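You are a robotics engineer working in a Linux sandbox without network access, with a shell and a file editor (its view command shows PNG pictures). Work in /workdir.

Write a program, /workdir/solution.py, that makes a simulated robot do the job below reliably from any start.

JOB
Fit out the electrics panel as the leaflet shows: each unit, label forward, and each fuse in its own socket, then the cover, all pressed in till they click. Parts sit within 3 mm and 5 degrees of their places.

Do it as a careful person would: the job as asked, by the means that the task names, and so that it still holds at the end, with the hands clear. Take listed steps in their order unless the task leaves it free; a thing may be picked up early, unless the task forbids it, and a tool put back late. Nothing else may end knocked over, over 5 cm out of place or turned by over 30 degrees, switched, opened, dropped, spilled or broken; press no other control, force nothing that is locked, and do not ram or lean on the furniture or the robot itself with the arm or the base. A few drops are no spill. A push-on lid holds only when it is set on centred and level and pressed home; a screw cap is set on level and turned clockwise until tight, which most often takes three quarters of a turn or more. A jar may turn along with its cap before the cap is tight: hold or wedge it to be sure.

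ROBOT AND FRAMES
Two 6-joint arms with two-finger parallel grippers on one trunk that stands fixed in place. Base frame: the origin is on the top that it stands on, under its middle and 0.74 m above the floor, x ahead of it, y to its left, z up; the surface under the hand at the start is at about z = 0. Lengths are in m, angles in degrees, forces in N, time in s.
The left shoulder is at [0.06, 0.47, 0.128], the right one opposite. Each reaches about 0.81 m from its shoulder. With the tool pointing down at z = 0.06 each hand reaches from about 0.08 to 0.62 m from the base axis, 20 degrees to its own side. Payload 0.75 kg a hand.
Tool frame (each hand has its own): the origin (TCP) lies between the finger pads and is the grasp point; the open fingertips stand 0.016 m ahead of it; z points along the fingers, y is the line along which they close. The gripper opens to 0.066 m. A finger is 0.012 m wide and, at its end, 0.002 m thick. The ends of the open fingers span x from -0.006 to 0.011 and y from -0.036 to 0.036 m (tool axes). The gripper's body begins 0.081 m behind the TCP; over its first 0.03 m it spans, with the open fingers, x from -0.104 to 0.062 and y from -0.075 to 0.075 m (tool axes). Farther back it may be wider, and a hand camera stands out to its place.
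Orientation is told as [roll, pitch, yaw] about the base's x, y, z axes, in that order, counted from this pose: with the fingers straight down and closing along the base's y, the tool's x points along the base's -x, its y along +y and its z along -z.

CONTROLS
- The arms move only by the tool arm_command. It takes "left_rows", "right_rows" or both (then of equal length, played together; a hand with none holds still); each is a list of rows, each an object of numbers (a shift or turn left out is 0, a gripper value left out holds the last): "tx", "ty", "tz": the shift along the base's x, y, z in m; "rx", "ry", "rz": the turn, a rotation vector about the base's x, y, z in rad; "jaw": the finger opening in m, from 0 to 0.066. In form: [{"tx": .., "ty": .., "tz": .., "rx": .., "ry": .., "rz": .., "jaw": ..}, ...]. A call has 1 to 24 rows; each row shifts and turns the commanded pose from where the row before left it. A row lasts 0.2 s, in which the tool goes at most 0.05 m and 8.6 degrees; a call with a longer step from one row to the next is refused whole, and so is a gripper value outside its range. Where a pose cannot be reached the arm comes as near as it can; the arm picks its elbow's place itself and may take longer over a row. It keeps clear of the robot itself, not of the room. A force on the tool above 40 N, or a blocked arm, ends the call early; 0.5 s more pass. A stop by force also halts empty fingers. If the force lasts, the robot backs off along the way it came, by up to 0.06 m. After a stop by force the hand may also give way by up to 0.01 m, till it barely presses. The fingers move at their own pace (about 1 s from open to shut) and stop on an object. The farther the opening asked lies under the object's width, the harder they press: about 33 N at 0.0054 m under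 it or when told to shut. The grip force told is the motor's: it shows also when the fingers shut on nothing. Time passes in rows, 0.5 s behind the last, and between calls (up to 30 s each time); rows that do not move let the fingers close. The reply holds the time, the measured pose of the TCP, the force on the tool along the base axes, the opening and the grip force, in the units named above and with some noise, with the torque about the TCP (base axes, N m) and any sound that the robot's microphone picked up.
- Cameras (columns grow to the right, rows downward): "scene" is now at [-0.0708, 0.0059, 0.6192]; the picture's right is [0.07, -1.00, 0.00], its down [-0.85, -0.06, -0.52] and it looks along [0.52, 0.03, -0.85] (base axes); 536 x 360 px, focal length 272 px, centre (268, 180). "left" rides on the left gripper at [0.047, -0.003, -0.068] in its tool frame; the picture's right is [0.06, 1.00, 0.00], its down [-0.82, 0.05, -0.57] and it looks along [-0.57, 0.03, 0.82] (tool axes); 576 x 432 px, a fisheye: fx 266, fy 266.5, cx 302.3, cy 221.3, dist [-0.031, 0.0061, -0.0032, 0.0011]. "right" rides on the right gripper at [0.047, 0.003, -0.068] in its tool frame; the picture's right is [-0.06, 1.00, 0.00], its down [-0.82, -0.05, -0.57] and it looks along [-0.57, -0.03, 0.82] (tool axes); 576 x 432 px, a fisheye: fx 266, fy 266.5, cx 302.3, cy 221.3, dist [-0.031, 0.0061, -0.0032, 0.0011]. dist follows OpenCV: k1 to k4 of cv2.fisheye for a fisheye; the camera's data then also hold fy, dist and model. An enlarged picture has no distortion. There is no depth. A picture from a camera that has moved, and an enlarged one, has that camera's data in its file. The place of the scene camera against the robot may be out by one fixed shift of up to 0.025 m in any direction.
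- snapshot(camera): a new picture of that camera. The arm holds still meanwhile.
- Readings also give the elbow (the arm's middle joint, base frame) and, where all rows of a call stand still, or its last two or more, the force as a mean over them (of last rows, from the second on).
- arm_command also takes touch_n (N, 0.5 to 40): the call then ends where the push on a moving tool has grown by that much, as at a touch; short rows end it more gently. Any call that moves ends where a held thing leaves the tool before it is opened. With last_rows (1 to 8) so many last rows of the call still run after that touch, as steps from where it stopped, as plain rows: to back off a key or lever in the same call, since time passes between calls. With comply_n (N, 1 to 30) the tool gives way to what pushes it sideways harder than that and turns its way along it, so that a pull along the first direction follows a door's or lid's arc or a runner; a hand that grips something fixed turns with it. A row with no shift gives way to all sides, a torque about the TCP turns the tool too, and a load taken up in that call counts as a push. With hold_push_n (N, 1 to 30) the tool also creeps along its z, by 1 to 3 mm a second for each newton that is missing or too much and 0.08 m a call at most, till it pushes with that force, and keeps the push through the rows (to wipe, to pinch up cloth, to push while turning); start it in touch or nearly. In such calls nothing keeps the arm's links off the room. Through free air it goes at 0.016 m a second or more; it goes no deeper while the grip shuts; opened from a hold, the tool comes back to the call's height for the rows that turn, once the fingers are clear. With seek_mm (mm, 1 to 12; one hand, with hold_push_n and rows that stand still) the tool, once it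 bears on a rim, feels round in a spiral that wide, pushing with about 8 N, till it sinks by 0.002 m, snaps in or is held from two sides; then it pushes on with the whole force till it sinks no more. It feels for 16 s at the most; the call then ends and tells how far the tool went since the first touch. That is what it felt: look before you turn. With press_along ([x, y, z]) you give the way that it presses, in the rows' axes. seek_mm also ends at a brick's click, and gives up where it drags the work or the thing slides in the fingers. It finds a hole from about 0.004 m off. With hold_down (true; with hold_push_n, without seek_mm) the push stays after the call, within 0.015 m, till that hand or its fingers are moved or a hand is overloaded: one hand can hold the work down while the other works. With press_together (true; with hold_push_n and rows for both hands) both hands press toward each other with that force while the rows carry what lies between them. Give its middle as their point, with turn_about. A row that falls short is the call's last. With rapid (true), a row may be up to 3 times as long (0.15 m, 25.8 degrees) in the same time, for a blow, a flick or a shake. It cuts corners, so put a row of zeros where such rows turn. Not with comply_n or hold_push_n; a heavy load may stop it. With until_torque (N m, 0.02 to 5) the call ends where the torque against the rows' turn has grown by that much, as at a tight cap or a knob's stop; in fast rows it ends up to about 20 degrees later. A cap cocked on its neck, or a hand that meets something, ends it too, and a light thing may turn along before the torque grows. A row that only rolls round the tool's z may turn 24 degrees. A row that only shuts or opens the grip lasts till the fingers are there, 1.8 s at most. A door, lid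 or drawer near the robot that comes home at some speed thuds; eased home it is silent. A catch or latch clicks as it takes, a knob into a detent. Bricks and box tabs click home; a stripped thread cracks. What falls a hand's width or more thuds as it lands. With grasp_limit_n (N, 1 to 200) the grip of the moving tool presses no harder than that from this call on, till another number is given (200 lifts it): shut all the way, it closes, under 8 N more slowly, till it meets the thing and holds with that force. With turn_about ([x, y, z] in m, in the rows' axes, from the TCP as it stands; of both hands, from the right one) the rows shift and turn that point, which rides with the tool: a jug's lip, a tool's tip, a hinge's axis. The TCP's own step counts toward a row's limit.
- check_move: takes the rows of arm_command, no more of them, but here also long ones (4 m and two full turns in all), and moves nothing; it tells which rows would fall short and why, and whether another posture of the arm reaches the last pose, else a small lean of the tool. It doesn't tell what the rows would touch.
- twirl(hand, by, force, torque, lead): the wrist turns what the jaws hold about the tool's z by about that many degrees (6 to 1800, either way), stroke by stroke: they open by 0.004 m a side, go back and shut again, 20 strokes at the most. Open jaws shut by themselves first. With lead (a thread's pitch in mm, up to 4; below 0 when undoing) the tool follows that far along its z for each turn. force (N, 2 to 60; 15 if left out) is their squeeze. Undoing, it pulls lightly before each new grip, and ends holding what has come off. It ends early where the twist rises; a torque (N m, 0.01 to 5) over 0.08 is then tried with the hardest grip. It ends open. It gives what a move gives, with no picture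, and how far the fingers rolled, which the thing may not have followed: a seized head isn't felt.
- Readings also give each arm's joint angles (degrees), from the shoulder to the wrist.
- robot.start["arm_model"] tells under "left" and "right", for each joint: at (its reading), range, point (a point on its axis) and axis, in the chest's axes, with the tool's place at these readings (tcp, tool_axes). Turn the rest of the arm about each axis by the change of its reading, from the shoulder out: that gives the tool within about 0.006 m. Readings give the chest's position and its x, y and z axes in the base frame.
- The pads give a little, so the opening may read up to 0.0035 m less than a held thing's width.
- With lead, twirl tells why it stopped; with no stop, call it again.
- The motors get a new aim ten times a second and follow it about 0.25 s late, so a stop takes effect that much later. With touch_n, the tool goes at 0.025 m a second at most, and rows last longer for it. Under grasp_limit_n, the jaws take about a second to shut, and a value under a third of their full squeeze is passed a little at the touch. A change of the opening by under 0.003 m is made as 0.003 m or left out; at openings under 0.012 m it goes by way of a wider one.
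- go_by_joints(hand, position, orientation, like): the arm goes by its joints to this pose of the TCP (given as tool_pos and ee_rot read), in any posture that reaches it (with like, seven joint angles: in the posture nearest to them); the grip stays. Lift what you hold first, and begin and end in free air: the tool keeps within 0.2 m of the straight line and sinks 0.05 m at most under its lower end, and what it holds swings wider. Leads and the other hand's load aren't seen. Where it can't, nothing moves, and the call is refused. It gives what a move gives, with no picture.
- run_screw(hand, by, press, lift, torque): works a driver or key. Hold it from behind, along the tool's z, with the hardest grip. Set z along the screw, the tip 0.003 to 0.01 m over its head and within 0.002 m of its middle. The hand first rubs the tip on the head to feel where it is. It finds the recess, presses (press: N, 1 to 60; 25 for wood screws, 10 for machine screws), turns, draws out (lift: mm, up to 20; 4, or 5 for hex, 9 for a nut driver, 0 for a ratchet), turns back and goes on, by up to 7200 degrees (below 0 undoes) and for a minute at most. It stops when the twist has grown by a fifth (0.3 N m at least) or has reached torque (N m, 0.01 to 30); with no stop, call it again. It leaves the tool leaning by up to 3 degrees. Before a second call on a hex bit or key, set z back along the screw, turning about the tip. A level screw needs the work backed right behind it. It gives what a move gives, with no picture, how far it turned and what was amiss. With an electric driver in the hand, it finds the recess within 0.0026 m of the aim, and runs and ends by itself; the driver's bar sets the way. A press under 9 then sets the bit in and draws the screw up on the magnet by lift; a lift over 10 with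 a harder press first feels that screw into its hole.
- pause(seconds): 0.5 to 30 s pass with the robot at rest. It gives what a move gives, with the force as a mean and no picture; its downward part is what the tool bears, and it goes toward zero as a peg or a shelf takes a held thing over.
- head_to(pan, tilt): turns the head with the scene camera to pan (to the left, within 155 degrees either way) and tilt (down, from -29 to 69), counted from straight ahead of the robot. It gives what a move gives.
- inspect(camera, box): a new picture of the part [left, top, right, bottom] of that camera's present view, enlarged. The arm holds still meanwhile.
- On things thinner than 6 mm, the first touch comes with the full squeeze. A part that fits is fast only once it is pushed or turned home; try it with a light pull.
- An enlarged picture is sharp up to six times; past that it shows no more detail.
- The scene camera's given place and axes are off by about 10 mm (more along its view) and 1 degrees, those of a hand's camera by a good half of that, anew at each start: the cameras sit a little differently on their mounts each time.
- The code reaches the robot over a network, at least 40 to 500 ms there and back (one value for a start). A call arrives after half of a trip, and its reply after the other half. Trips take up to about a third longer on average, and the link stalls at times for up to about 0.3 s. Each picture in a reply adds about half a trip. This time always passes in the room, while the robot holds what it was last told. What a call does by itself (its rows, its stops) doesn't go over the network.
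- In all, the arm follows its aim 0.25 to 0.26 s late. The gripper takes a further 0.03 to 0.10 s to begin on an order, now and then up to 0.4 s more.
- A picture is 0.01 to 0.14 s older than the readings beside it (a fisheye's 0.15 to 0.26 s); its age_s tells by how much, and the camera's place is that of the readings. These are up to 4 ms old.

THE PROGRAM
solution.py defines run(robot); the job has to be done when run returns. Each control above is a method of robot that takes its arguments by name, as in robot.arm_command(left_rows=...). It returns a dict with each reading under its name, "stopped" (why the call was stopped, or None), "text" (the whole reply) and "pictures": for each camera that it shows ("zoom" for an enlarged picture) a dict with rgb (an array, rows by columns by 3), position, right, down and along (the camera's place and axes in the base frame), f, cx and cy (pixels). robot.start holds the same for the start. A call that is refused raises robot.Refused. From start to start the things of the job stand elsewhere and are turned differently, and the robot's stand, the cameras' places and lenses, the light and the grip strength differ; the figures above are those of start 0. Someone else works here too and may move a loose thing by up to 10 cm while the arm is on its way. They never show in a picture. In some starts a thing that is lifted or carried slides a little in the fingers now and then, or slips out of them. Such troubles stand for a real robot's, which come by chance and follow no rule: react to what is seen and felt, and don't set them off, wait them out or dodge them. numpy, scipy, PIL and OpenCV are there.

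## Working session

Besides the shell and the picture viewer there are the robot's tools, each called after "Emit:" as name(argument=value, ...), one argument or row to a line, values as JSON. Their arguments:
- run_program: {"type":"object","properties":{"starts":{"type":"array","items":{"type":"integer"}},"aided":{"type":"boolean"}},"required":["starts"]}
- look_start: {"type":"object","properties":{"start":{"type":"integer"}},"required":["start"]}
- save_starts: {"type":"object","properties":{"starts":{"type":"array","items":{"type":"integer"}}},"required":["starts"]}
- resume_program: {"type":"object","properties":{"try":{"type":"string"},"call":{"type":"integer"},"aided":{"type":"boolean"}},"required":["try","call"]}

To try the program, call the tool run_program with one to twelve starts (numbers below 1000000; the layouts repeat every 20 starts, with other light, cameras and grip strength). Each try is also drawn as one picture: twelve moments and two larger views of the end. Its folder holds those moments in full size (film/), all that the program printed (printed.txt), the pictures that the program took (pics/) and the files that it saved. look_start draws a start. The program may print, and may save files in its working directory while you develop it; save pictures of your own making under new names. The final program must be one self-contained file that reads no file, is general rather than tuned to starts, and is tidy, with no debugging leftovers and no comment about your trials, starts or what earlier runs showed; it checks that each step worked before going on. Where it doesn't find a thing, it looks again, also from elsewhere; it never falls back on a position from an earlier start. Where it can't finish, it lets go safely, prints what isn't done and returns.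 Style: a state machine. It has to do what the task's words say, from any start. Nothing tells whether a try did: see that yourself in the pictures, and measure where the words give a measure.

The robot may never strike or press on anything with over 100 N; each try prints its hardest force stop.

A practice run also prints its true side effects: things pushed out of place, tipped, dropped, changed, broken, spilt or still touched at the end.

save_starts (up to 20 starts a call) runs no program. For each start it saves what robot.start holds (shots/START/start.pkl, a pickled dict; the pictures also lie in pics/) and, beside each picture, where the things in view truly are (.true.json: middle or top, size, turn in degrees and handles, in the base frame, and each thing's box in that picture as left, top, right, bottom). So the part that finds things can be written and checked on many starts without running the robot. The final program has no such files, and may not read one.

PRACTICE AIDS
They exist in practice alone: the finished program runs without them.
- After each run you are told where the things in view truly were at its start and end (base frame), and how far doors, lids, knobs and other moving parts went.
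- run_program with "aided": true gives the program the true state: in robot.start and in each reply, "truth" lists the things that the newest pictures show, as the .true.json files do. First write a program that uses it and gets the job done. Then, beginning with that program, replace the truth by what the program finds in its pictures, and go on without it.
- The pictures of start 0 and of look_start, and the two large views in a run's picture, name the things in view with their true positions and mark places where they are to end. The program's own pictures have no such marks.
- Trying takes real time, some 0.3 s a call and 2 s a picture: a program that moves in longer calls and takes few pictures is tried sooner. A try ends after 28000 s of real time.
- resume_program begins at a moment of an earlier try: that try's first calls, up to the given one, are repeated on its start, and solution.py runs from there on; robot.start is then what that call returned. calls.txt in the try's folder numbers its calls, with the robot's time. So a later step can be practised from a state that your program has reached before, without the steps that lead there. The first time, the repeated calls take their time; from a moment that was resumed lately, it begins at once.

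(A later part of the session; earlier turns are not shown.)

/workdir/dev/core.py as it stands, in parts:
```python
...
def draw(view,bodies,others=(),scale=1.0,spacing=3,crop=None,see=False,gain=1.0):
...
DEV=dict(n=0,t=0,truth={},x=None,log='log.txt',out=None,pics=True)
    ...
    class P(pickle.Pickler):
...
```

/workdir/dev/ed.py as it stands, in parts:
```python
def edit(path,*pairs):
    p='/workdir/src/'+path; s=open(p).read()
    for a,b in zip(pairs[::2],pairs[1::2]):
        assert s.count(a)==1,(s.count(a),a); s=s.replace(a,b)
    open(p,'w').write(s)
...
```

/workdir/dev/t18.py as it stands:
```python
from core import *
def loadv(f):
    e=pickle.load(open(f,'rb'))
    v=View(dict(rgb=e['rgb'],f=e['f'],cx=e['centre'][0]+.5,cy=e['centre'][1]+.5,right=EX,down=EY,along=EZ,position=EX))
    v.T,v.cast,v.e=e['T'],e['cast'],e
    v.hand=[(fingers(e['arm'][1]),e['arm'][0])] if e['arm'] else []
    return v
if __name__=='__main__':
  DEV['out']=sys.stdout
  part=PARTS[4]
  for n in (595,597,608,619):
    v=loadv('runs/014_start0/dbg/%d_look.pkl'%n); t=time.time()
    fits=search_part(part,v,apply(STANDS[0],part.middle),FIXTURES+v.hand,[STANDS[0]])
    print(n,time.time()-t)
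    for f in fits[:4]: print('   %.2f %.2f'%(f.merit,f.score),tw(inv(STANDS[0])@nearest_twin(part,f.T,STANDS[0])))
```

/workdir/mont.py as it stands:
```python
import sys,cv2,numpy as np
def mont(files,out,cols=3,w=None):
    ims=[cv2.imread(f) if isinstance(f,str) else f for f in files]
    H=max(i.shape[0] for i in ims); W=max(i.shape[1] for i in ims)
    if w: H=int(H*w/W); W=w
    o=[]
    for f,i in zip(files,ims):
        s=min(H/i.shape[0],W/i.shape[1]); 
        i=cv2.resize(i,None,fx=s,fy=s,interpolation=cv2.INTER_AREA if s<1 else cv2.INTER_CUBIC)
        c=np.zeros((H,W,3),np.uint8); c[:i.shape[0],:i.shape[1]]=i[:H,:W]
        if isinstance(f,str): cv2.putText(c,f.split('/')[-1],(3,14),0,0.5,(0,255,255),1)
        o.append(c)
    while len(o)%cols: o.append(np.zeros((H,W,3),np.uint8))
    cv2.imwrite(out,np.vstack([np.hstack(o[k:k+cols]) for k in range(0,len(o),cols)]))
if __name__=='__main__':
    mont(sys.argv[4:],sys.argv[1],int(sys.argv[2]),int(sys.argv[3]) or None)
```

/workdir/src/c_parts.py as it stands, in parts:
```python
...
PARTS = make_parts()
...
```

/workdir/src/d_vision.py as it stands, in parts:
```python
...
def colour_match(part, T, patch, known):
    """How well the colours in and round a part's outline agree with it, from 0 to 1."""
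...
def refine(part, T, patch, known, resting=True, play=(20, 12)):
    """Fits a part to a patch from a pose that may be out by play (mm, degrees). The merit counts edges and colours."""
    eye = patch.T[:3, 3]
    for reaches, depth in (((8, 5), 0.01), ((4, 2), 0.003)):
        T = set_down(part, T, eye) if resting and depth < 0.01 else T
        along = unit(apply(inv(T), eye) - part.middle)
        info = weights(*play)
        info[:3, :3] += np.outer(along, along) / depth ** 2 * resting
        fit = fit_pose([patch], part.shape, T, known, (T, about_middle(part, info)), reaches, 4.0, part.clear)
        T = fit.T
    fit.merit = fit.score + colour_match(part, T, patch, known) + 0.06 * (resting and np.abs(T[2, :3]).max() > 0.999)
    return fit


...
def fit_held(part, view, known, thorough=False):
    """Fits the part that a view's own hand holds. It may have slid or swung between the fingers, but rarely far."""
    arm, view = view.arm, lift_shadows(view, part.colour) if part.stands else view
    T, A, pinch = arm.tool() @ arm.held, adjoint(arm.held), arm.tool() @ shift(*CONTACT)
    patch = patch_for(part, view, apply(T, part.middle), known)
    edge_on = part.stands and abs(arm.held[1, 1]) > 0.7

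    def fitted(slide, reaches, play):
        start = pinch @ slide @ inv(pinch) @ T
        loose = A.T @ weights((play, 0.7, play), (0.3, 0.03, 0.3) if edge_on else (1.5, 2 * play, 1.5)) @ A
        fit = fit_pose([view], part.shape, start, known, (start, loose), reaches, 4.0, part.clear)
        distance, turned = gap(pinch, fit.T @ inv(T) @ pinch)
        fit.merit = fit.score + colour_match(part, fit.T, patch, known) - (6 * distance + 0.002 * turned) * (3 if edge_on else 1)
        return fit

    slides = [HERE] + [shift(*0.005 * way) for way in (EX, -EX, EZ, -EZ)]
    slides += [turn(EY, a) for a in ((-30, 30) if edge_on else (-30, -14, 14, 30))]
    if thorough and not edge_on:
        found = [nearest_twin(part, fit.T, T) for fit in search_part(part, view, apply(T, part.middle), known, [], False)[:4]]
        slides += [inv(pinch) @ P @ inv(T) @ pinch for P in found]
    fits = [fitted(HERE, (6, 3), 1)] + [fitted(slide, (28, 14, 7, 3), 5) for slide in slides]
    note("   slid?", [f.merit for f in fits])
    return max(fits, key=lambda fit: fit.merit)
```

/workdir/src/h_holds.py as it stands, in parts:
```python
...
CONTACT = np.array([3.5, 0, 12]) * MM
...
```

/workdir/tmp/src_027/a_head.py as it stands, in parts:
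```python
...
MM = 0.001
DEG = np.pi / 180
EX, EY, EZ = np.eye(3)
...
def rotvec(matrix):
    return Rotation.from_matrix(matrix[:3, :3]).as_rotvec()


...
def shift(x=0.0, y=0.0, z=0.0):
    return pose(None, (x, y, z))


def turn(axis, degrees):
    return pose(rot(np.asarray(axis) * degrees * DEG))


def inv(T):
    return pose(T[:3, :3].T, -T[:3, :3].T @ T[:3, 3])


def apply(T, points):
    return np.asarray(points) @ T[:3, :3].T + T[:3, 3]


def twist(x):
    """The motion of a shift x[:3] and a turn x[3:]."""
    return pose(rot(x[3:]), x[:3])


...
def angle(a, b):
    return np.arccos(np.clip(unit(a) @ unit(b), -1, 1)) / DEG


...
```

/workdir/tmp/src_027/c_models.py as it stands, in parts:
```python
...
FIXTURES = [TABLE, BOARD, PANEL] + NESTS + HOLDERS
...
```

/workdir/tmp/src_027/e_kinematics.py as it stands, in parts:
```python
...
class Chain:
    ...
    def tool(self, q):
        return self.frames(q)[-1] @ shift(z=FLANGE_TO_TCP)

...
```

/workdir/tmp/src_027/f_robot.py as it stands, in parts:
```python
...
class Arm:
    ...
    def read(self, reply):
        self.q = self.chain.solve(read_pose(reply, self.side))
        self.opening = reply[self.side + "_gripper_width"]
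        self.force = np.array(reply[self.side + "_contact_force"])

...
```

View /workdir/tmp/m.jpg

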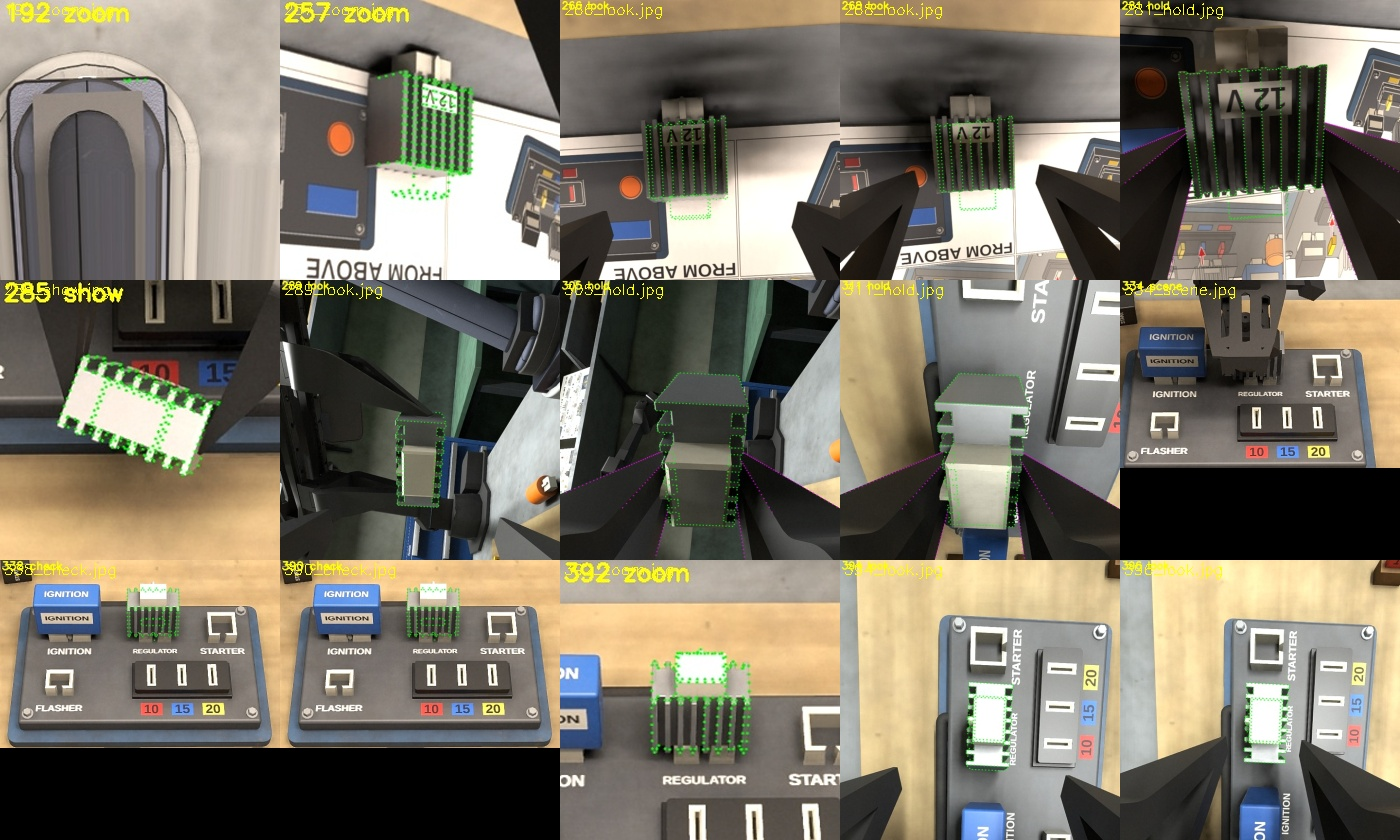

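```bash
cd /workdir; grep -E -A1 "^(44[3-5]|45[0-4]|76[0-6]|78[0-3]|1136|113[0-5]) (look|zoom)" runs/027_start19/log.txt | cut -c1-130 | grep -v "^--" | head -30; D=runs/027_start19/dbg; python mont.py tmp/m.jpg 5 280 $(ls $D/{44[3-5],45[0-4],76[0-6],783,113[0-6]}_*.jpg 2>/dev/null| head -12) runs/027_start10/dbg/{755_hold,761_hold,764_look,769_hold,771_look,773_look}.jpg runs/027_start14/dbg/7[56]*_look.jpg; sed -n '/^755 hold/,/^783 TROUBLE/p' runs/027_start10/log.txt | grep -v slid | cut -c1-200
```

```text
443 zoom yellow fuse 0.98 [-80 -205 29]
443    truth  yellow fuse est-true [0.44 -0.06 0.25] tilt 0.3/0 yaw -0.5/-90 true-seat [-58 -143 -26]
445 look right 0.12 0.12 [0.53 0.24 -2.49 3.60 0.55 -1.90]
445    truth  red fuse est-true [-75 -6.75 6.97] tilt 130.9/90 yaw 0.7/-135 true-seat [22 -135 -38]
453 zoom red fuse 1.54 [-0.43 -145 17]
453    truth  red fuse est-true [-0.93 -0.03 0.23] tilt 84.4/90 yaw 1.6/-135 true-seat [22 -135 -38]
454 zoom yellow fuse 0.96 [-80 -205 29]
454    truth  yellow fuse est-true [0.48 -0.09 0.25] tilt 0.5/0 yaw -0.2/-90 true-seat [-58 -143 -26]
760 zoom fuse cover 0.52 [4.87 -138 54]
760    truth  fuse cover est-true [27 -111 -5.69] tilt 54.3/5 yaw -95.0/-90 true-seat [-0.50 9.00 3.00]
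761 zoom fuse cover 0.43 [-3.33 -242 41]
761    truth  fuse cover est-true [19 -215 -19] tilt 125.2/5 yaw -26.4/-90 true-seat [-0.50 9.00 3.00]
762 zoom fuse cover 0.39 [-76 161 57]
762    truth  fuse cover est-true [-53 188 -3.46] tilt 121.7/5 yaw 69.8/-90 true-seat [-0.50 9.00 3.00]
763 zoom fuse cover 0.48 [-155 252 52]
763    truth  fuse cover est-true [-133 279 -7.77] tilt 109.6/5 yaw 78.3/-90 true-seat [-0.50 9.00 3.00]
766 look left 0.36 0.48 [-0.62 1.62 0.93 1.51 2.09 -0.90]
766    truth  fuse cover est-true [-125 -92 -9.79] tilt 68.3/5 yaw 62.8/-90 true-seat [-0.50 9.00 3.00]
780 zoom fuse cover 0.67 [-39 224 68]
780    truth  fuse cover est-true [-16 251 8.17] tilt 125.4/5 yaw 103.6/-90 true-seat [-0.50 9.00 3.00]
781 zoom fuse cover 0.35 [-146 -107 51]
781    truth  fuse cover est-true [-124 -80 -8.98] tilt 73.0/5 yaw -75.8/-90 true-seat [-0.50 9.00 3.00]
783 look left 0.49 0.40 [2.44 2.49 -4.10 0.87 -3.68 -3.07]
783    truth  fuse cover est-true [-21 252 8.05] tilt 56.8/5 yaw 98.6/-90 true-seat [-0.50 9.00 3.00]
1132 look left 1.01 0.39 [-17 2.21 22 -0.72 4.15 -7.87]
1132    truth  fuse cover est-true [-77 82 2.74] tilt 98.1/5 yaw 94.4/-90 true-seat [-0.50 9.00 3.00]
1134 look left 0.66 0.27 [-0.38 -5.06 1.09 -0.23 1.64 1.71]
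1134    truth  fuse cover est-true [-77 81 -2.06] tilt 98.4/5 yaw 95.8/-90 true-seat [-0.50 9.00 3.00]
1136 look left 0.46 0.25 [-0.55 2.10 0.69 -0.47 3.27 -1.09]
1136    truth  fuse cover est-true [-76 82 -0.13] tilt 98.9/5 yaw 99.4/-90 true-seat [-0.50 9.00 3.00]
755 hold left 0.57 1.21 294.50 17.70 [-0.80 0.32 2.80 -1.70 -3.76 -0.75]
755    truth  blue fuse est-true [2.29 -1.97 -2.44] tilt 94.2/90 yaw 0.4/115 true-seat [-5.50 15 48]
755 plan blue fuse 4.41 111 0.00 -0.03 [0.00 0.01] ((left [-0.02 1.00 0.06] [1.00 0.02 -0.02] [-0.57 -7.24 12]) (right [0.00 0.00 -1.00] [0.00 -1.00 0.00] [0.00 0.00 15]))
755 plan blue fuse 4.41 112 0.00 -0.03 [0.00 0.01] ((left [0.02 -1.00 0.06] [-1.00 -0.02 -0.02] [0.57 7.24 12]) (right [0.00 0.00 -1.00] [0.00 1.00 0.00] [0.00 0.00 15]))
755 ===== HAND_OVER blue fuse 1430.80 real 1677
758 hold left 0.46 1.11 251.50 17.70 [8.68 0.13 -4.40 2.31 -19 1.42]
758    truth  blue fuse est-true [1.29 -0.45 3.13] tilt 77.2/55 yaw -146.1/138 true-seat [-92 -33 75]
758 ===== INSPECT blue fuse 1442.70 real 1687
759 hold left 0.46 1.18 252.00 17.70 [0.09 0.04 -0.16 0.16 -0.19 0.11]
759    truth  blue fuse est-true [1.23 -0.43 2.27] tilt 77.4/55 yaw -146.1/138 true-seat [-92 -33 76]
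759 plan blue fuse 3.32 72 0.00 -0.03 [0.00 0.01] ((left [0.02 0.93 0.38] [1.00 -0.03 0.00] [-0.12 -1.71 8.96]) (right [0.00 0.00 -1.00] [0.00 1.00 0.00] [0.00 0.00 15]))
759 plan blue fuse 3.32 71 0.00 -0.03 [0.00 0.01] ((left [-0.02 -0.93 0.38] [-1.00 0.03 0.00] [0.12 1.71 8.96]) (right [0.00 0.00 -1.00] [0.00 -1.00 0.00] [0.00 0.00 15]))
759 ===== HAND_OVER blue fuse 1442.70 real 1692
761 hold left 0.48 1.18 254.00 17.70 [0.24 0.01 -0.19 0.02 -0.78 0.02]
761    truth  blue fuse est-true [1.07 -0.52 3.12] tilt 73.5/51 yaw 39.7/140 true-seat [-90 -35 122]
764 look right 0.31 0.14 [2.74 -0.27 3.29 -0.94 -0.02 -0.46]
764    truth  blue fuse est-true [5.07 -1.34 3.42] tilt 72.6/50 yaw 39.5/140 true-seat [-90 -35 123]
764 TROUBLE the right camera doesn't find the blue fuse
764 ===== RECOVER blue fuse 1456.50 real 1702
764 ===== INSPECT blue fuse 1456.50 real 1702
767 hold left 0.47 1.19 252.50 17.70 [0.07 0.01 -0.04 -0.05 -0.36 -0.04]
767    truth  blue fuse est-true [0.79 -0.51 2.74] tilt 73.8/50 yaw 39.8/140 true-seat [-90 -35 124]
767 plan blue fuse 3.40 40 0.00 -0.03 [0.00 0.01] ((left [-0.02 -0.92 0.40] [-1.00 0.03 0.00] [0.14 1.54 8.95]) (right [0.00 0.00 -1.00] [0.00 1.00 0.00] [0.00 0.00 15]))
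767 plan blue fuse 3.23 35 0.00 -0.03 [0.00 0.01] ((left [0.02 0.92 0.40] [1.00 -0.03 0.00] [-0.14 -1.54 8.95]) (right [0.00 0.00 -1.00] [0.00 1.00 0.00] [0.00 0.00 15]))
767 ===== HAND_OVER blue fuse 1464.50 real 1712
769 hold left 0.47 1.18 251.00 17.70 [-0.02 -0.05 0.11 -0.05 -0.01 0.05]
769    truth  blue fuse est-true [1.11 -0.52 3.00] tilt 73.0/50 yaw 39.6/140 true-seat [-90 -34 121]
771 look right 0.91 0.38 [-2.19 2.08 3.56 1.77 0.01 -0.28]
771    truth  blue fuse est-true [0.90 -4.41 4.32] tilt 74.7/50 yaw 39.5/140 true-seat [-90 -34 122]
773 look right 0.80 0.35 [-2.01 0.61 2.79 0.90 0.23 0.07]
773    truth  blue fuse est-true [0.87 -7.76 5.15] tilt 75.6/49 yaw 39.7/140 true-seat [-90 -34 122]
775    creep -4 [-0.08 0.51 -1.22] [-0.05 0.69 -0.96]
776    creep -3 [-0.33 -0.22 -1.33] [-0.22 0.46 -2.02]
777    creep -2 [-0.74 -0.40 -0.12] [-0.70 0.29 -1.85]
778    creep -1 [-0.62 0.15 -0.15] [-0.98 0.68 -1.97]
779    creep 0 [-0.37 -0.21 0.48] [-1.06 0.59 -1.52]
782 grasp right 4.60 5.00 [-0.09 0.46 0.47 1.01 -0.26 0.40]
783    TEXT heard: thud | stopped in row 1 (right hand): the held thing left the tool; the commanded pose is now the measured one
783 TROUBLE the left arm was stopped: stopped in row 1 (right hand): the held thing left the tool; the commanded pose is now the measured one
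```

View /workdir/tmp/m.jpg

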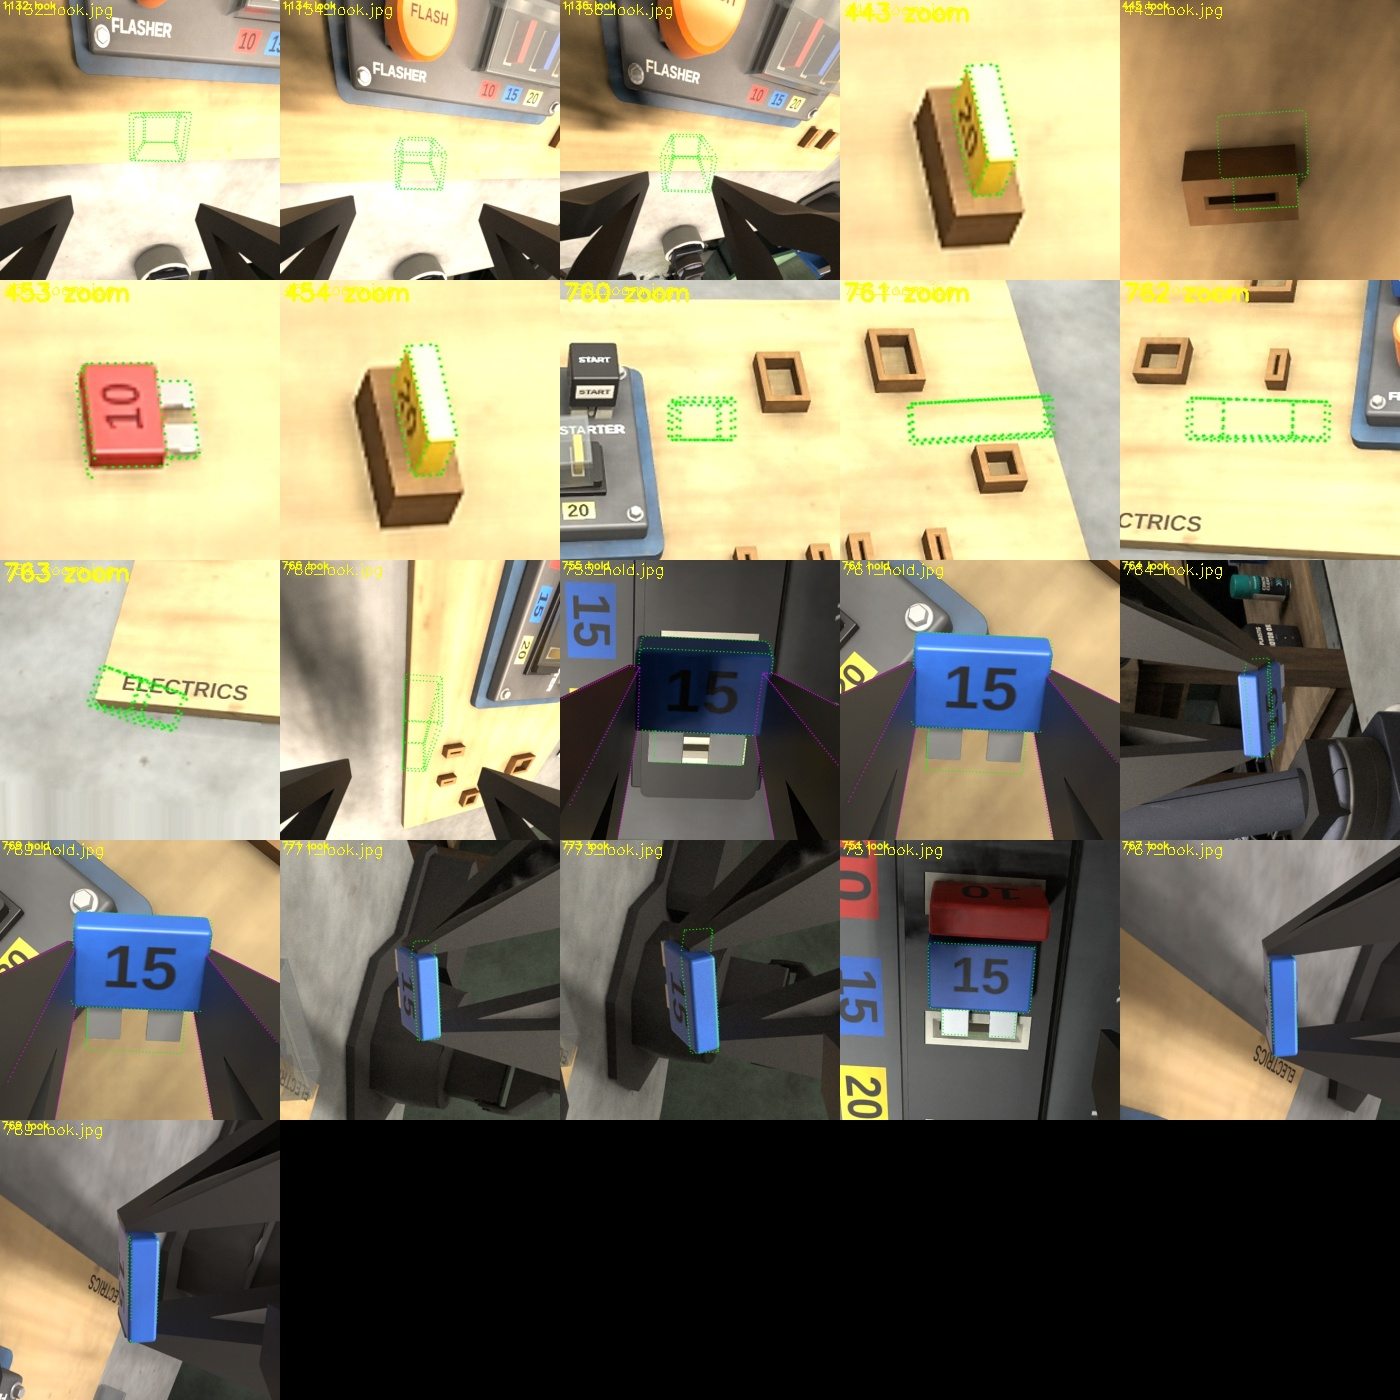

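```bash
cd /workdir; cat dev/t21.py | head -40; grep -h -A1 -E "hold (left|right) .* 1[78]\.[0-9]0 \[" runs/027_start*/log.txt | grep -v "^--" | cut -c1-125 | paste - - | awk '{print $1,$3,$4,$5,$8,$9,$10,$11,$12,$13,"|",$16,$19,$20,$21,$23}'
```

```text
# holds under slides
from t18 import *
import glob,io
from multiprocessing import Pool
cv2.setNumThreads(1)
class A: pass
def one(f):
    DEV['out']=io.StringIO(); v=loadv(f); e=v.e; n=int(f.split('/')[-1][:3]); T=e['poses'][0]
    x=e['x']; tr={k:t for k,t in e['truth'].items() if t['n']>=n-1}
    c=[(np.linalg.norm(np.array(tr[p.name]['centre'])-(x,0,0)-apply(T,p.middle)),k) for k,p in enumerate(PARTS) if p.name in tr]
    part=PARTS[min(c)[1]]; t=tr[part.name]; tool=e['arm'][0]
    a=v.arm=A();
    if part.stands and '018' in f:
        r=pickle.load(open(f[:-12]+('167' if n<300 else '377')+'_hold.pkl','rb')); T=tool@inv(r['arm'][0])@r['poses'][0]
    a.tool=lambda:tool; pinch=tool@shift(*CONTACT); out=[]; rs=np.random.default_rng(n); t0=time.time()
    for k in range(4):
        d=rs.normal(0,1,3)*(3*MM,3*MM,7*DEG*(k>2))*(k>0)
        a.held=inv(tool)@pinch@twist([d[0],0,d[1],0,d[2],0])@inv(pinch)@T
        fit=fit_held(part,v,FIXTURES+v.hand)
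        err=apply(fit.T,part.middle)-(np.array(t['centre'])-(x,0,0))
        out.append('%.2f %4.1f %4.1f %5.1f'%(fit.merit,np.hypot(*err[:2])/MM,err[2]/MM,angle(fit.T[:3,2],EZ)-t['tilt']))
    return '%s %-8s %.1fs | '%(f[5:8]+f[-13:-9],part.name[:8],(time.time()-t0)/4)+' | '.join(out)
fs=[f for g in sys.argv[2:] for f in sorted(glob.glob('runs/%s_*/dbg/*_hold.pkl'%g))][::int(sys.argv[1])]
with Pool(2) as P: print('\n'.join(P.map(one,fs,1)))
654 right 0.48 1.18 [-1.82 -0.37 0.60 -1.19 5.60 -0.47] | red [0.78 -1.12 -1.68] 83.1/89
656 right 0.47 1.23 [0.17 -0.32 -0.01 -0.30 -0.51 -0.35] | red [-0.08 1.22 -0.62] 58.7/64
755 left 0.57 1.21 [-0.80 0.32 2.80 -1.70 -3.76 -0.75] | blue [2.29 -1.97 -2.44] 94.2/90
758 left 0.46 1.11 [8.68 0.13 -4.40 2.31 -19 1.42] | blue [1.29 -0.45 3.13] 77.2/55
759 left 0.46 1.18 [0.09 0.04 -0.16 0.16 -0.19 0.11] | blue [1.23 -0.43 2.27] 77.4/55
761 left 0.48 1.18 [0.24 0.01 -0.19 0.02 -0.78 0.02] | blue [1.07 -0.52 3.12] 73.5/51
767 left 0.47 1.19 [0.07 0.01 -0.04 -0.05 -0.36 -0.04] | blue [0.79 -0.51 2.74] 73.8/50
769 left 0.47 1.18 [-0.02 -0.05 0.11 -0.05 -0.01 0.05] | blue [1.11 -0.52 3.00] 73.0/50
500 left 0.53 1.16 [0.61 0.17 0.05 0.28 -4.54 0.02] | blue [-3.87 -2.82 -2.75] 86.5/90
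502 left 0.38 1.09 [0.02 0.09 0.52 0.54 -1.28 0.36] | blue [-2.35 0.05 -4.35] 68.6/107
762 left 0.43 1.16 [0.95 -0.19 -0.86 -0.89 -4.56 -0.41] | blue [0.31 -0.53 -2.57] 92.5/90
765 left 0.59 1.18 [-0.37 0.28 1.01 -0.09 -1.00 0.01] | blue [0.86 -0.05 -3.78] 60.3/57
781 left 0.56 1.20 [-0.23 -0.01 -0.50 0.03 1.84 -0.02] | blue [1.74 -1.55 -2.03] 11.2/10
783 left 0.59 1.13 [-0.54 0.06 0.14 0.07 1.89 -0.10] | blue [0.07 -1.47 -2.80] 30.6/30
572 right 0.55 1.30 [0.86 0.02 -1.79 -1.08 -0.89 -0.67] | yellow [-0.13 0.38 1.25] 134.9/133
574 right 0.55 1.18 [-0.53 0.10 1.47 1.48 -1.21 1.08] | yellow [0.24 0.54 1.28] 84.8/85
636 left 0.48 1.27 [-0.03 0.01 0.10 0.99 -0.52 0.71] | yellow [0.51 -0.24 -0.54] 66.2/66
638 left 0.52 1.27 [-0.62 -0.06 0.99 -0.83 0.67 -0.37] | yellow [-0.67 -1.22 -1.06] 1.0/3
641 left 0.48 1.23 [0.25 0.09 -0.44 0.48 -0.18 0.24] | yellow [-0.55 -0.31 -1.09] 0.5/3
684 right 0.35 1.09 [-0.83 -0.07 -0.44 -0.10 4.10 0.09] | red [0.02 -0.63 -1.67] 82.8/90
686 right 0.52 1.05 [0.07 -0.05 1.10 0.86 -3.08 0.46] | red [-0.49 -0.69 -2.54] 48.2/52
```

```bash
cd /workdir; cat > dev/t39.py <<'E'
# fuses held by their ends
from t18 import *
import glob,io,re
from multiprocessing import Pool
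cv2.setNumThreads(1)
class A: pass
def one(f):
    DEV['out']=io.StringIO(); v=loadv(f); e=v.e; n=int(f.split('/')[-1][:-9]); T=e['poses'][0]
    x=e['x']; tr={k:t for k,t in e['truth'].items() if t['n']>=n-1}
    c=[(np.linalg.norm(np.array(tr[p.name]['centre'])-(x,0,0)-apply(T,p.middle)),k) for k,p in enumerate(PARTS) if p.name in tr]
    part=PARTS[min(c)[1]]; t=tr[part.name]; tool=e['arm'][0]; c=np.array(t['centre'])-(x,0,0)
    if not part.stands: return None
    M=shift(*part.middle)
    a0=min(np.arange(-25,25),key=lambda a:abs(angle((T@turn(EX,a))[:3,2],EZ)-t['tilt'])+0.1*abs(a))
    if abs(angle((T@turn(EX,a0))[:3,2],EZ)-t['tilt'])>3: return None
    T=T@M@turn(EX,a0)@inv(M); d=(c-apply(T,part.middle))@tool[:3,:3]*(1,0,1); T=shift(*tool[:3,:3]@d)@T
    a=v.arm=A(); a.tool=lambda:tool; pinch=tool@shift(*CONTACT); out=[]; rs=np.random.default_rng(n); errs=[]
    for k in range(5):
        d=rs.normal(0,1,3)*(1.5*MM,1.5*MM,3*DEG)*(k>0)
        a.held=inv(tool)@pinch@twist([d[0],0,d[1],0,d[2],0])@inv(pinch)@T
        fit=fit_held(part,v,FIXTURES+v.hand)
        errs.append((np.linalg.norm(apply(fit.T,part.middle)-c)/MM,abs(rotvec(inv(T)@fit.T)[0]/DEG)))
        out.append('%.2f %3.1f %5.1f'%(fit.merit,errs[-1][0],rotvec(inv(T)@fit.T)[0]/DEG))
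        if k==0: im=cv2.resize(draw(v,[(part.shape,fit.T)],v.hand,gain=1.3,spacing=5),(280,280))
    return '%s %-4s | '%(f[14:16]+f[-13:-9],part.name[:3])+' | '.join(out),im,errs
fs=[]
for d in sorted(sum((glob.glob('runs/%s_*'%g) for g in sys.argv[1:]),[])):
    fs+=['%s/dbg/%03d_hold.pkl'%(d,int(n)) for n in re.findall(r'(\d+) hold \w+ \S+ \S+ \S+ 1[78]\.\d0 ',open(d+'/log.txt').read())]
with Pool(2) as P: r=[x for x in P.map(one,fs,1) if x]
if len(r)<25: print('\n'.join(x[0] for x in r))
E_=np.array(sum((x[2] for x in r),[])); print('pct',np.percentile(E_,(50,80,95,100),axis=0).T)
ims=[x[1] for x in r][:25]
while len(ims)%5: ims.append(ims[0]*0)
cv2.imwrite('tmp/m.jpg',np.vstack([np.hstack(ims[i:i+5]) for i in range(0,len(ims),5)]))
E
export OMP_NUM_THREADS=1 OPENBLAS_NUM_THREADS=1; python dev/t39.py 027
```

```text
10/654 red  | 1.16 2.3  -5.9 | 1.18 2.3  -5.9 | 1.15 2.3  -5.9 | 1.18 2.5  -5.8 | 1.14 2.4  -5.9
10/656 red  | 1.28 1.8   6.5 | 1.21 3.1  -2.4 | 1.25 1.7   6.6 | 1.25 1.7   6.6 | 1.27 1.8   6.6
10/755 blu  | 1.21 3.7  -3.9 | 1.22 3.8  -4.0 | 1.21 3.7  -3.9 | 1.21 3.8  -4.0 | 1.21 3.7  -3.9
10/758 blu  | 1.13 1.9  -0.4 | 1.13 1.9  -0.4 | 1.14 1.9  -0.4 | 1.12 1.9  -0.4 | 1.13 1.9  -0.4
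10/759 blu  | 1.13 1.8  -0.3 | 1.13 1.8  -0.3 | 1.14 1.8  -0.3 | 1.13 1.8  -0.3 | 1.12 1.8  -0.3
10/761 blu  | 1.21 1.9  -0.6 | 1.18 1.9  -0.5 | 1.18 1.9  -0.5 | 1.17 1.9  -0.5 | 1.20 1.9  -0.5
10/767 blu  | 1.19 1.6   0.1 | 1.21 1.6   0.1 | 1.20 1.6   0.1 | 1.17 1.6   0.1 | 1.21 1.6   0.1
10/769 blu  | 1.20 2.0  -0.9 | 1.17 2.0  -0.9 | 1.19 2.0  -0.9 | 1.19 3.8   3.0 | 1.17 2.0  -0.9
12/500 blu  | 1.09 5.1  -5.1 | 1.08 5.9   5.5 | 0.72 5.5  21.7 | 0.74 3.0 -29.2 | 0.72 5.1 -33.3
14/762 blu  | 1.18 2.7   2.1 | 1.18 2.7   2.1 | 1.14 2.7   2.1 | 1.19 2.7   2.1 | 1.18 2.7   2.1
14/765 blu  | 1.14 1.1 -23.3 | 1.12 2.1   5.1 | 1.13 1.1 -23.1 | 1.12 2.1   5.3 | 1.12 2.1   5.3
14/781 blu  | 1.15 0.5   2.7 | 1.18 1.5   6.6 | 1.22 1.4   6.6 | 1.22 1.3   6.6 | 1.20 1.4   6.6
14/783 blu  | 1.07 1.7  -3.7 | 1.04 1.7  -3.6 | 1.09 1.7  -3.6 | 1.05 1.8  -3.6 | 1.03 1.7  -3.5
19/572 yel  | 1.20 1.9   2.3 | 1.26 1.1   1.9 | 1.25 0.7   1.3 | 1.23 0.8   1.7 | 1.23 0.9   1.8
19/574 yel  | 1.11 3.3  -1.5 | 1.11 3.5  -1.7 | 1.12 3.2  -1.5 | 1.13 3.1  -1.4 | 1.16 2.5  -1.0
19/636 yel  | 1.14 6.4   8.7 | 1.08 6.1   8.4 | 1.12 6.4   8.7 | 1.21 3.5   4.6 | 1.13 6.4   8.7
19/638 yel  | 1.29 2.4  -1.5 | 1.14 4.6   1.8 | 1.13 4.6   1.8 | 1.30 1.4  -2.3 | 1.17 4.9   1.9
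19/641 yel  | 1.25 1.2  -3.0 | 1.22 1.2  -3.0 | 1.25 1.6  -2.7 | 1.20 1.3  -3.0 | 1.21 1.2  -3.0
19/684 red  | 1.07 1.8   7.0 | 0.95 2.9  -2.2 | 0.95 3.0  -2.3 | 1.08 1.8   7.0 | 1.07 1.1 -19.6
19/686 red  | 0.98 2.2 -19.3 | 1.01 2.2 -19.3 | 0.99 2.2 -25.4 | 1.00 3.0  -0.5 | 0.98 0.7  12.8
pct [[ 1.95  3.25  5.5   6.42]
 [ 2.83  6.57 21.79 33.34]]
```

View /workdir/tmp/m.jpg

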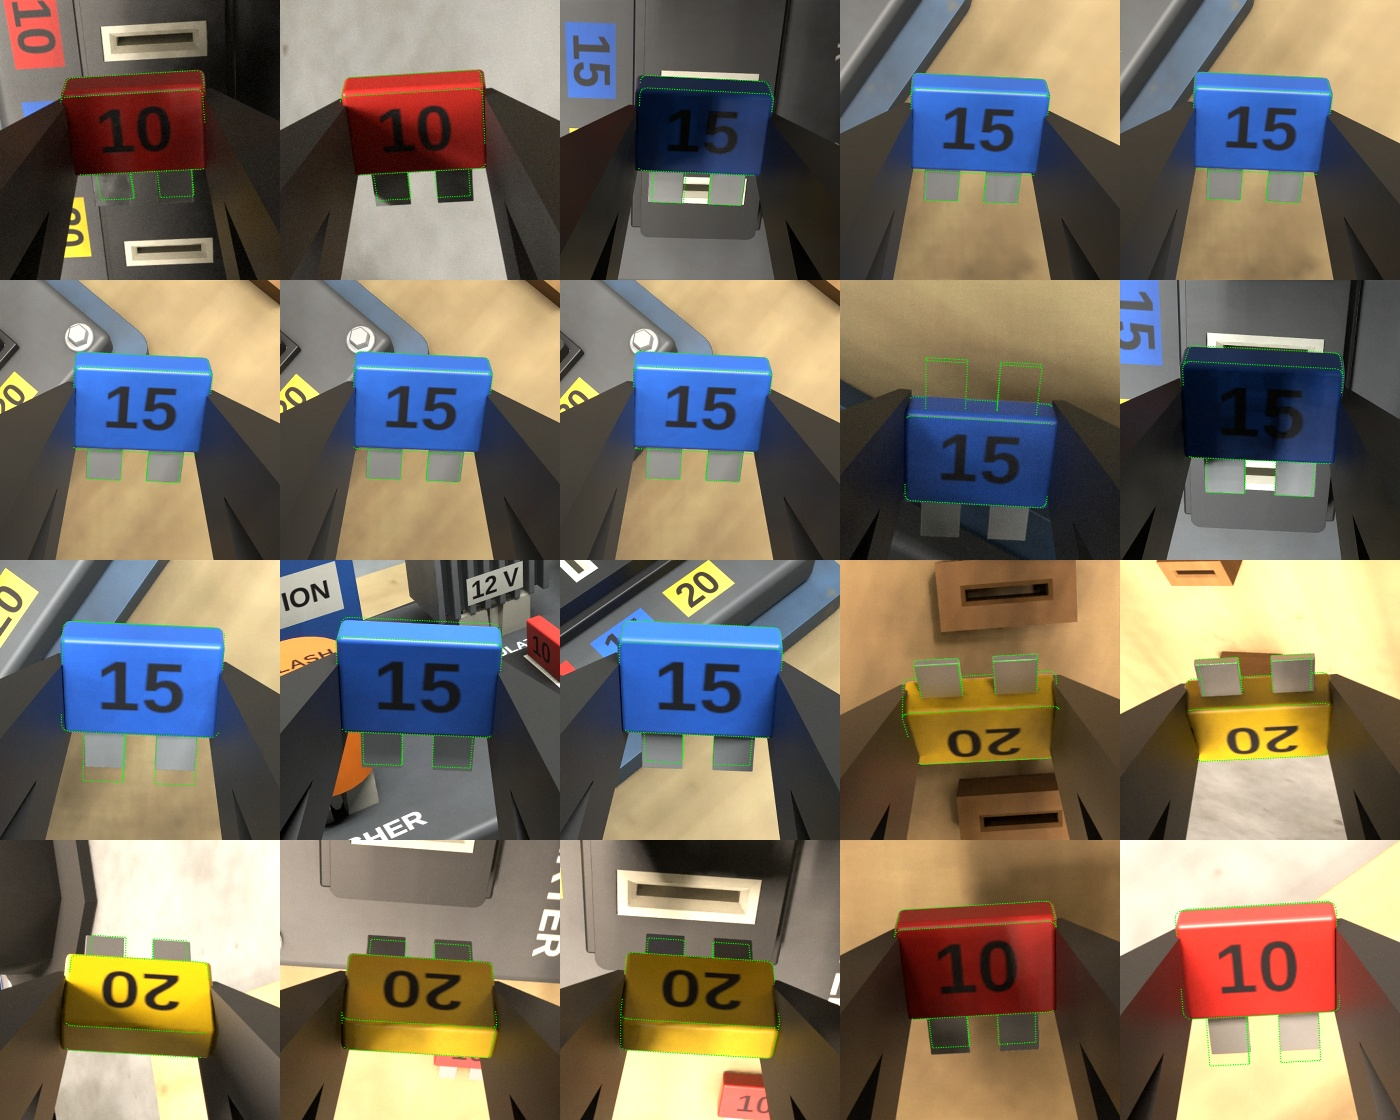

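```bash
cd /workdir/dev; python - <<'E'
from ed import *
edit('d_vision.py',
 '''    edge_on = part.stands and abs(arm.held[1, 1]) > 0.7

''','''    small = bool(part.stands)  # The swing of a fuse hardly shows.

''',
 '''(0.3, 0.03, 0.3) if edge_on else''','''(0.3, 0.03, 0.3) if small else''',
 '''(3 if edge_on else 1)''','''(3 if small else 1)''',
 '''((-30, 30) if edge_on else''','''((-30, 30) if small else''',
 '''if thorough and not edge_on:''','''if thorough and not small:''',
 '''    fit.merit = fit.score + colour_match(part, T, patch, known) + 0.06 * (resting and np.abs(T[2, :3]).max() > 0.999)
''','''    level = resting and np.abs(T[2, :3]).max() > 0.999
    fit.merit = fit.score * min(fit.count / 60, 1) + colour_match(part, T, patch, known) + 0.06 * level
''')
E
cd ..; export OMP_NUM_THREADS=1 OPENBLAS_NUM_THREADS=1; python dev/t39.py 027 | tail -12; grep -n "def hand_pose" -A6 src/e_kinematics.py;  grep -n "def leeway" -A6 src/e_kinematics.py; cat dev/t32.py | head -30
```

```text
14/765 blu  | 0.98 1.0   0.0 | 0.97 0.5   2.4 | 0.96 1.4 -30.6 | 1.04 1.2   0.9 | 1.00 0.5   2.2
14/781 blu  | 0.91 1.7  -0.0 | 1.10 2.1   3.8 | 0.92 3.5  -2.3 | 0.99 0.7   1.6 | 1.11 0.6   2.1
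14/783 blu  | 0.93 0.9   0.0 | 0.98 1.0   1.2 | 1.00 1.3  -4.2 | 0.99 1.1  -3.3 | 0.99 0.9   1.7
19/572 yel  | 1.06 2.4   0.0 | 1.08 2.6  -0.1 | 1.08 2.7  -0.1 | 1.07 1.5  -2.5 | 1.18 0.7   1.3
19/574 yel  | 1.13 1.4  -0.0 | 0.99 2.2   0.9 | 0.90 2.7   3.4 | 0.99 4.9  -2.6 | 0.88 3.2   3.8
19/636 yel  | 1.20 0.7   0.0 | 1.16 1.5  -0.9 | 1.09 1.2  -0.9 | 1.09 2.7  -2.8 | 1.19 0.7   0.1
19/638 yel  | 1.18 1.0  -0.0 | 1.23 2.5  -1.2 | 1.04 3.1   0.3 | 1.17 2.2  -6.1 | 1.13 4.3   1.4
19/641 yel  | 1.11 0.6   0.0 | 1.12 3.0  -1.1 | 1.15 2.2  -6.8 | 1.14 4.7   1.3 | 1.10 2.5  -7.4
19/684 red  | 1.02 1.4   0.0 | 0.98 0.7   1.6 | 0.97 1.1   0.7 | 0.97 0.4   2.2 | 0.94 0.6   2.7
19/686 red  | 0.99 3.0  -0.0 | 0.83 2.6 -28.6 | 0.86 2.0   5.5 | 0.88 2.8   2.8 | 0.83 3.0   2.6
pct [[ 2.27  3.43  4.7   7.89]
 [ 1.49  3.3   6.7  30.59]]
68:def hand_pose(place, yaw=0.0, lean=(0.0, 0.0)):
69-    """A tool pose with the fingers down, turned by yaw and then leant about x and y (degrees)."""
70-    return pose(rot(np.r_[lean, 0] * DEG) @ rot(EZ * yaw * DEG) @ DOWN, place)
71-
72-
73-def read_pose(reply, side):
74-    R = Rotation.from_euler("xyz", reply[side + "_ee_rot"], degrees=True).as_matrix() @ DOWN
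63:def leeway(q):
64-    """How far (degrees) a posture lies inside the working range."""
65-    return np.minimum(q - JOINT_LOW, JOINT_HIGH - q).min(-1) / DEG
66-
67-
68-def hand_pose(place, yaw=0.0, lean=(0.0, 0.0)):
69-    """A tool pose with the fingers down, turned by yaw and then leant about x and y (degrees)."""
# resting parts: search anew in stored zooms and looks; compare with logged results
from t18 import *
import glob
from multiprocessing import Pool
cv2.setNumThreads(1)
DEV['out']=open('/dev/null','w')
cases=[]
for run in sorted(sum((glob.glob('runs/%s*_start*'%r) for r in sys.argv[2:]),[])):
    L=open(run+'/log.txt').read().split('\n'); st=''
    for a,b in zip(L,L[1:]):
        w=a.split()
        if '=====' in a: st=w[2]
        if len(w)>2 and w[1] in('zoom','look') and ' truth ' in b and st!='HAND_OVER':
            f='%s/dbg/%03d_%s.pkl'%(run,int(w[0]),w[1]); k=[k for k,p in enumerate(PARTS) if p.name in b]
            if os.path.exists(f): cases.append((k[0],w[1],f))
cases=sorted(cases)[::int(sys.argv[1])]
def one(c):
    k,kind,f=c; part=PARTS[k]; v=loadv(f)
    T=v.e['poses'][0]; t=v.e['truth'][part.name]; c=np.array(t['centre'])-(v.e['x'],0,0)
    if np.linalg.norm(apply(T,part.middle)-c)>0.02: return None
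    fit=search_part(part,v,apply(T,part.middle),FIXTURES+v.hand,[T])[0]
    def e(T):
        tilt=angle(T[:3,2],EZ); return [np.linalg.norm(apply(T,part.middle)-c)/MM,min(abs(tilt-t['tilt']),abs(180-tilt-t['tilt']))]
    return (part.name,kind),e(T)+e(fit.T)+[fit.merit],f
with Pool(2) as P: R=[r for r in P.map(one,cases,8) if r]
for key in sorted({r[0] for r in R}):
    a=np.array([r[1] for r in R if r[0]==key]); print(key,len(a),'rms old/new',np.sqrt((a[:,:4]**2).mean(0)),'min merit %.2f'%a[:,4].min())
for r in R:
    if r[1][3]>r[1][1]+3 or r[1][2]>r[1][0]+3: print('worse',r[0],np.array(r[1]),r[2])
```

```bash
cd /workdir; for f in runs/02[2-7]*/log.txt; do grep -E "^ *[0-9]+ hold " $f | sed 's/[][]/ /g' | awk -v f=${f:5:11} '{d=sqrt($8^2+$9^2+$10^2); a=sqrt($11^2+$12^2+$13^2); if ((d>3.2 || a>4.5) && a<45) print f,$1,$7,"|",$8,$9,$10,"|",$11,$12,$13}'; done | head -50
```

```text
025_start17 93 23.10 | 0.69 0.18 6.45 | 0.26 -1.42 -0.07
025_start17 178 23.10 | -2.07 0.10 4.47 | 0.24 -2.14 -0.09
025_start17 475 33.00 | 2.66 0.88 0.52 | 5.20 -2.40 0.06
025_start17 477 32.80 | -3.12 -0.29 0.85 | 0.07 2.00 0.21
025_start6/ 462 32.80 | -0.60 0.74 0.02 | 4.73 1.17 0.56
026_start11 417 19.50 | -0.35 0.98 -2.02 | -7.76 0.01 1.80
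026_start13 204 26.90 | 3.31 -0.04 1.88 | -0.31 0.24 -0.33
026_start13 229 26.90 | -2.49 0.05 2.77 | 0.61 -2.14 -0.32
026_start13 328 4.10 | -2.23 -0.15 -0.66 | -0.61 14 0.10
026_start2/ 168 43.20 | 2.80 -0.02 2.58 | 0.17 1.42 -0.09
026_start5/ 198 26.60 | 0.12 0.03 4.22 | -0.32 -0.54 -0.17
026_start8/ 538 32.60 | 0.15 -0.07 4.69 | -0.67 -0.41 0.11
027_start0/ 145 43.10 | -1.59 -0.06 3.47 | -0.35 1.63 -0.01
027_start0/ 277 26.80 | -0.05 0.01 4.27 | 0.44 2.06 0.11
027_start10 101 55.10 | -2.97 -0.04 2.62 | -0.07 -0.38 -0.13
027_start10 105 55.10 | -4.43 0.09 4.17 | -0.26 -0.62 -0.25
027_start10 654 17.70 | -1.82 -0.37 0.60 | -1.19 5.60 -0.47
027_start10 758 17.70 | 8.68 0.13 -4.40 | 2.31 -19 1.42
027_start12 500 18.00 | 0.61 0.17 0.05 | 0.28 -4.54 0.02
027_start14 281 44.00 | -0.14 0.99 -2.02 | 3.81 9.64 1.34
027_start14 586 28.40 | 0.10 -0.42 0.18 | -0.05 0.03 8.00
027_start14 762 17.80 | 0.95 -0.19 -0.86 | -0.89 -4.56 -0.41
027_start14 804 4.00 | 3.22 -0.47 -4.80 | -0.27 0.00 -0.01
027_start19 139 43.00 | 3.89 -0.02 4.27 | -0.13 2.65 0.13
027_start19 164 23.00 | 0.06 0.10 5.51 | 0.15 -1.32 -0.25
027_start19 592 3.90 | -2.35 -0.80 9.18 | 0.17 -0.00 0.11
027_start9/ 480 4.00 | -1.24 0.28 3.68 | 1.06 0.00 -0.15
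```

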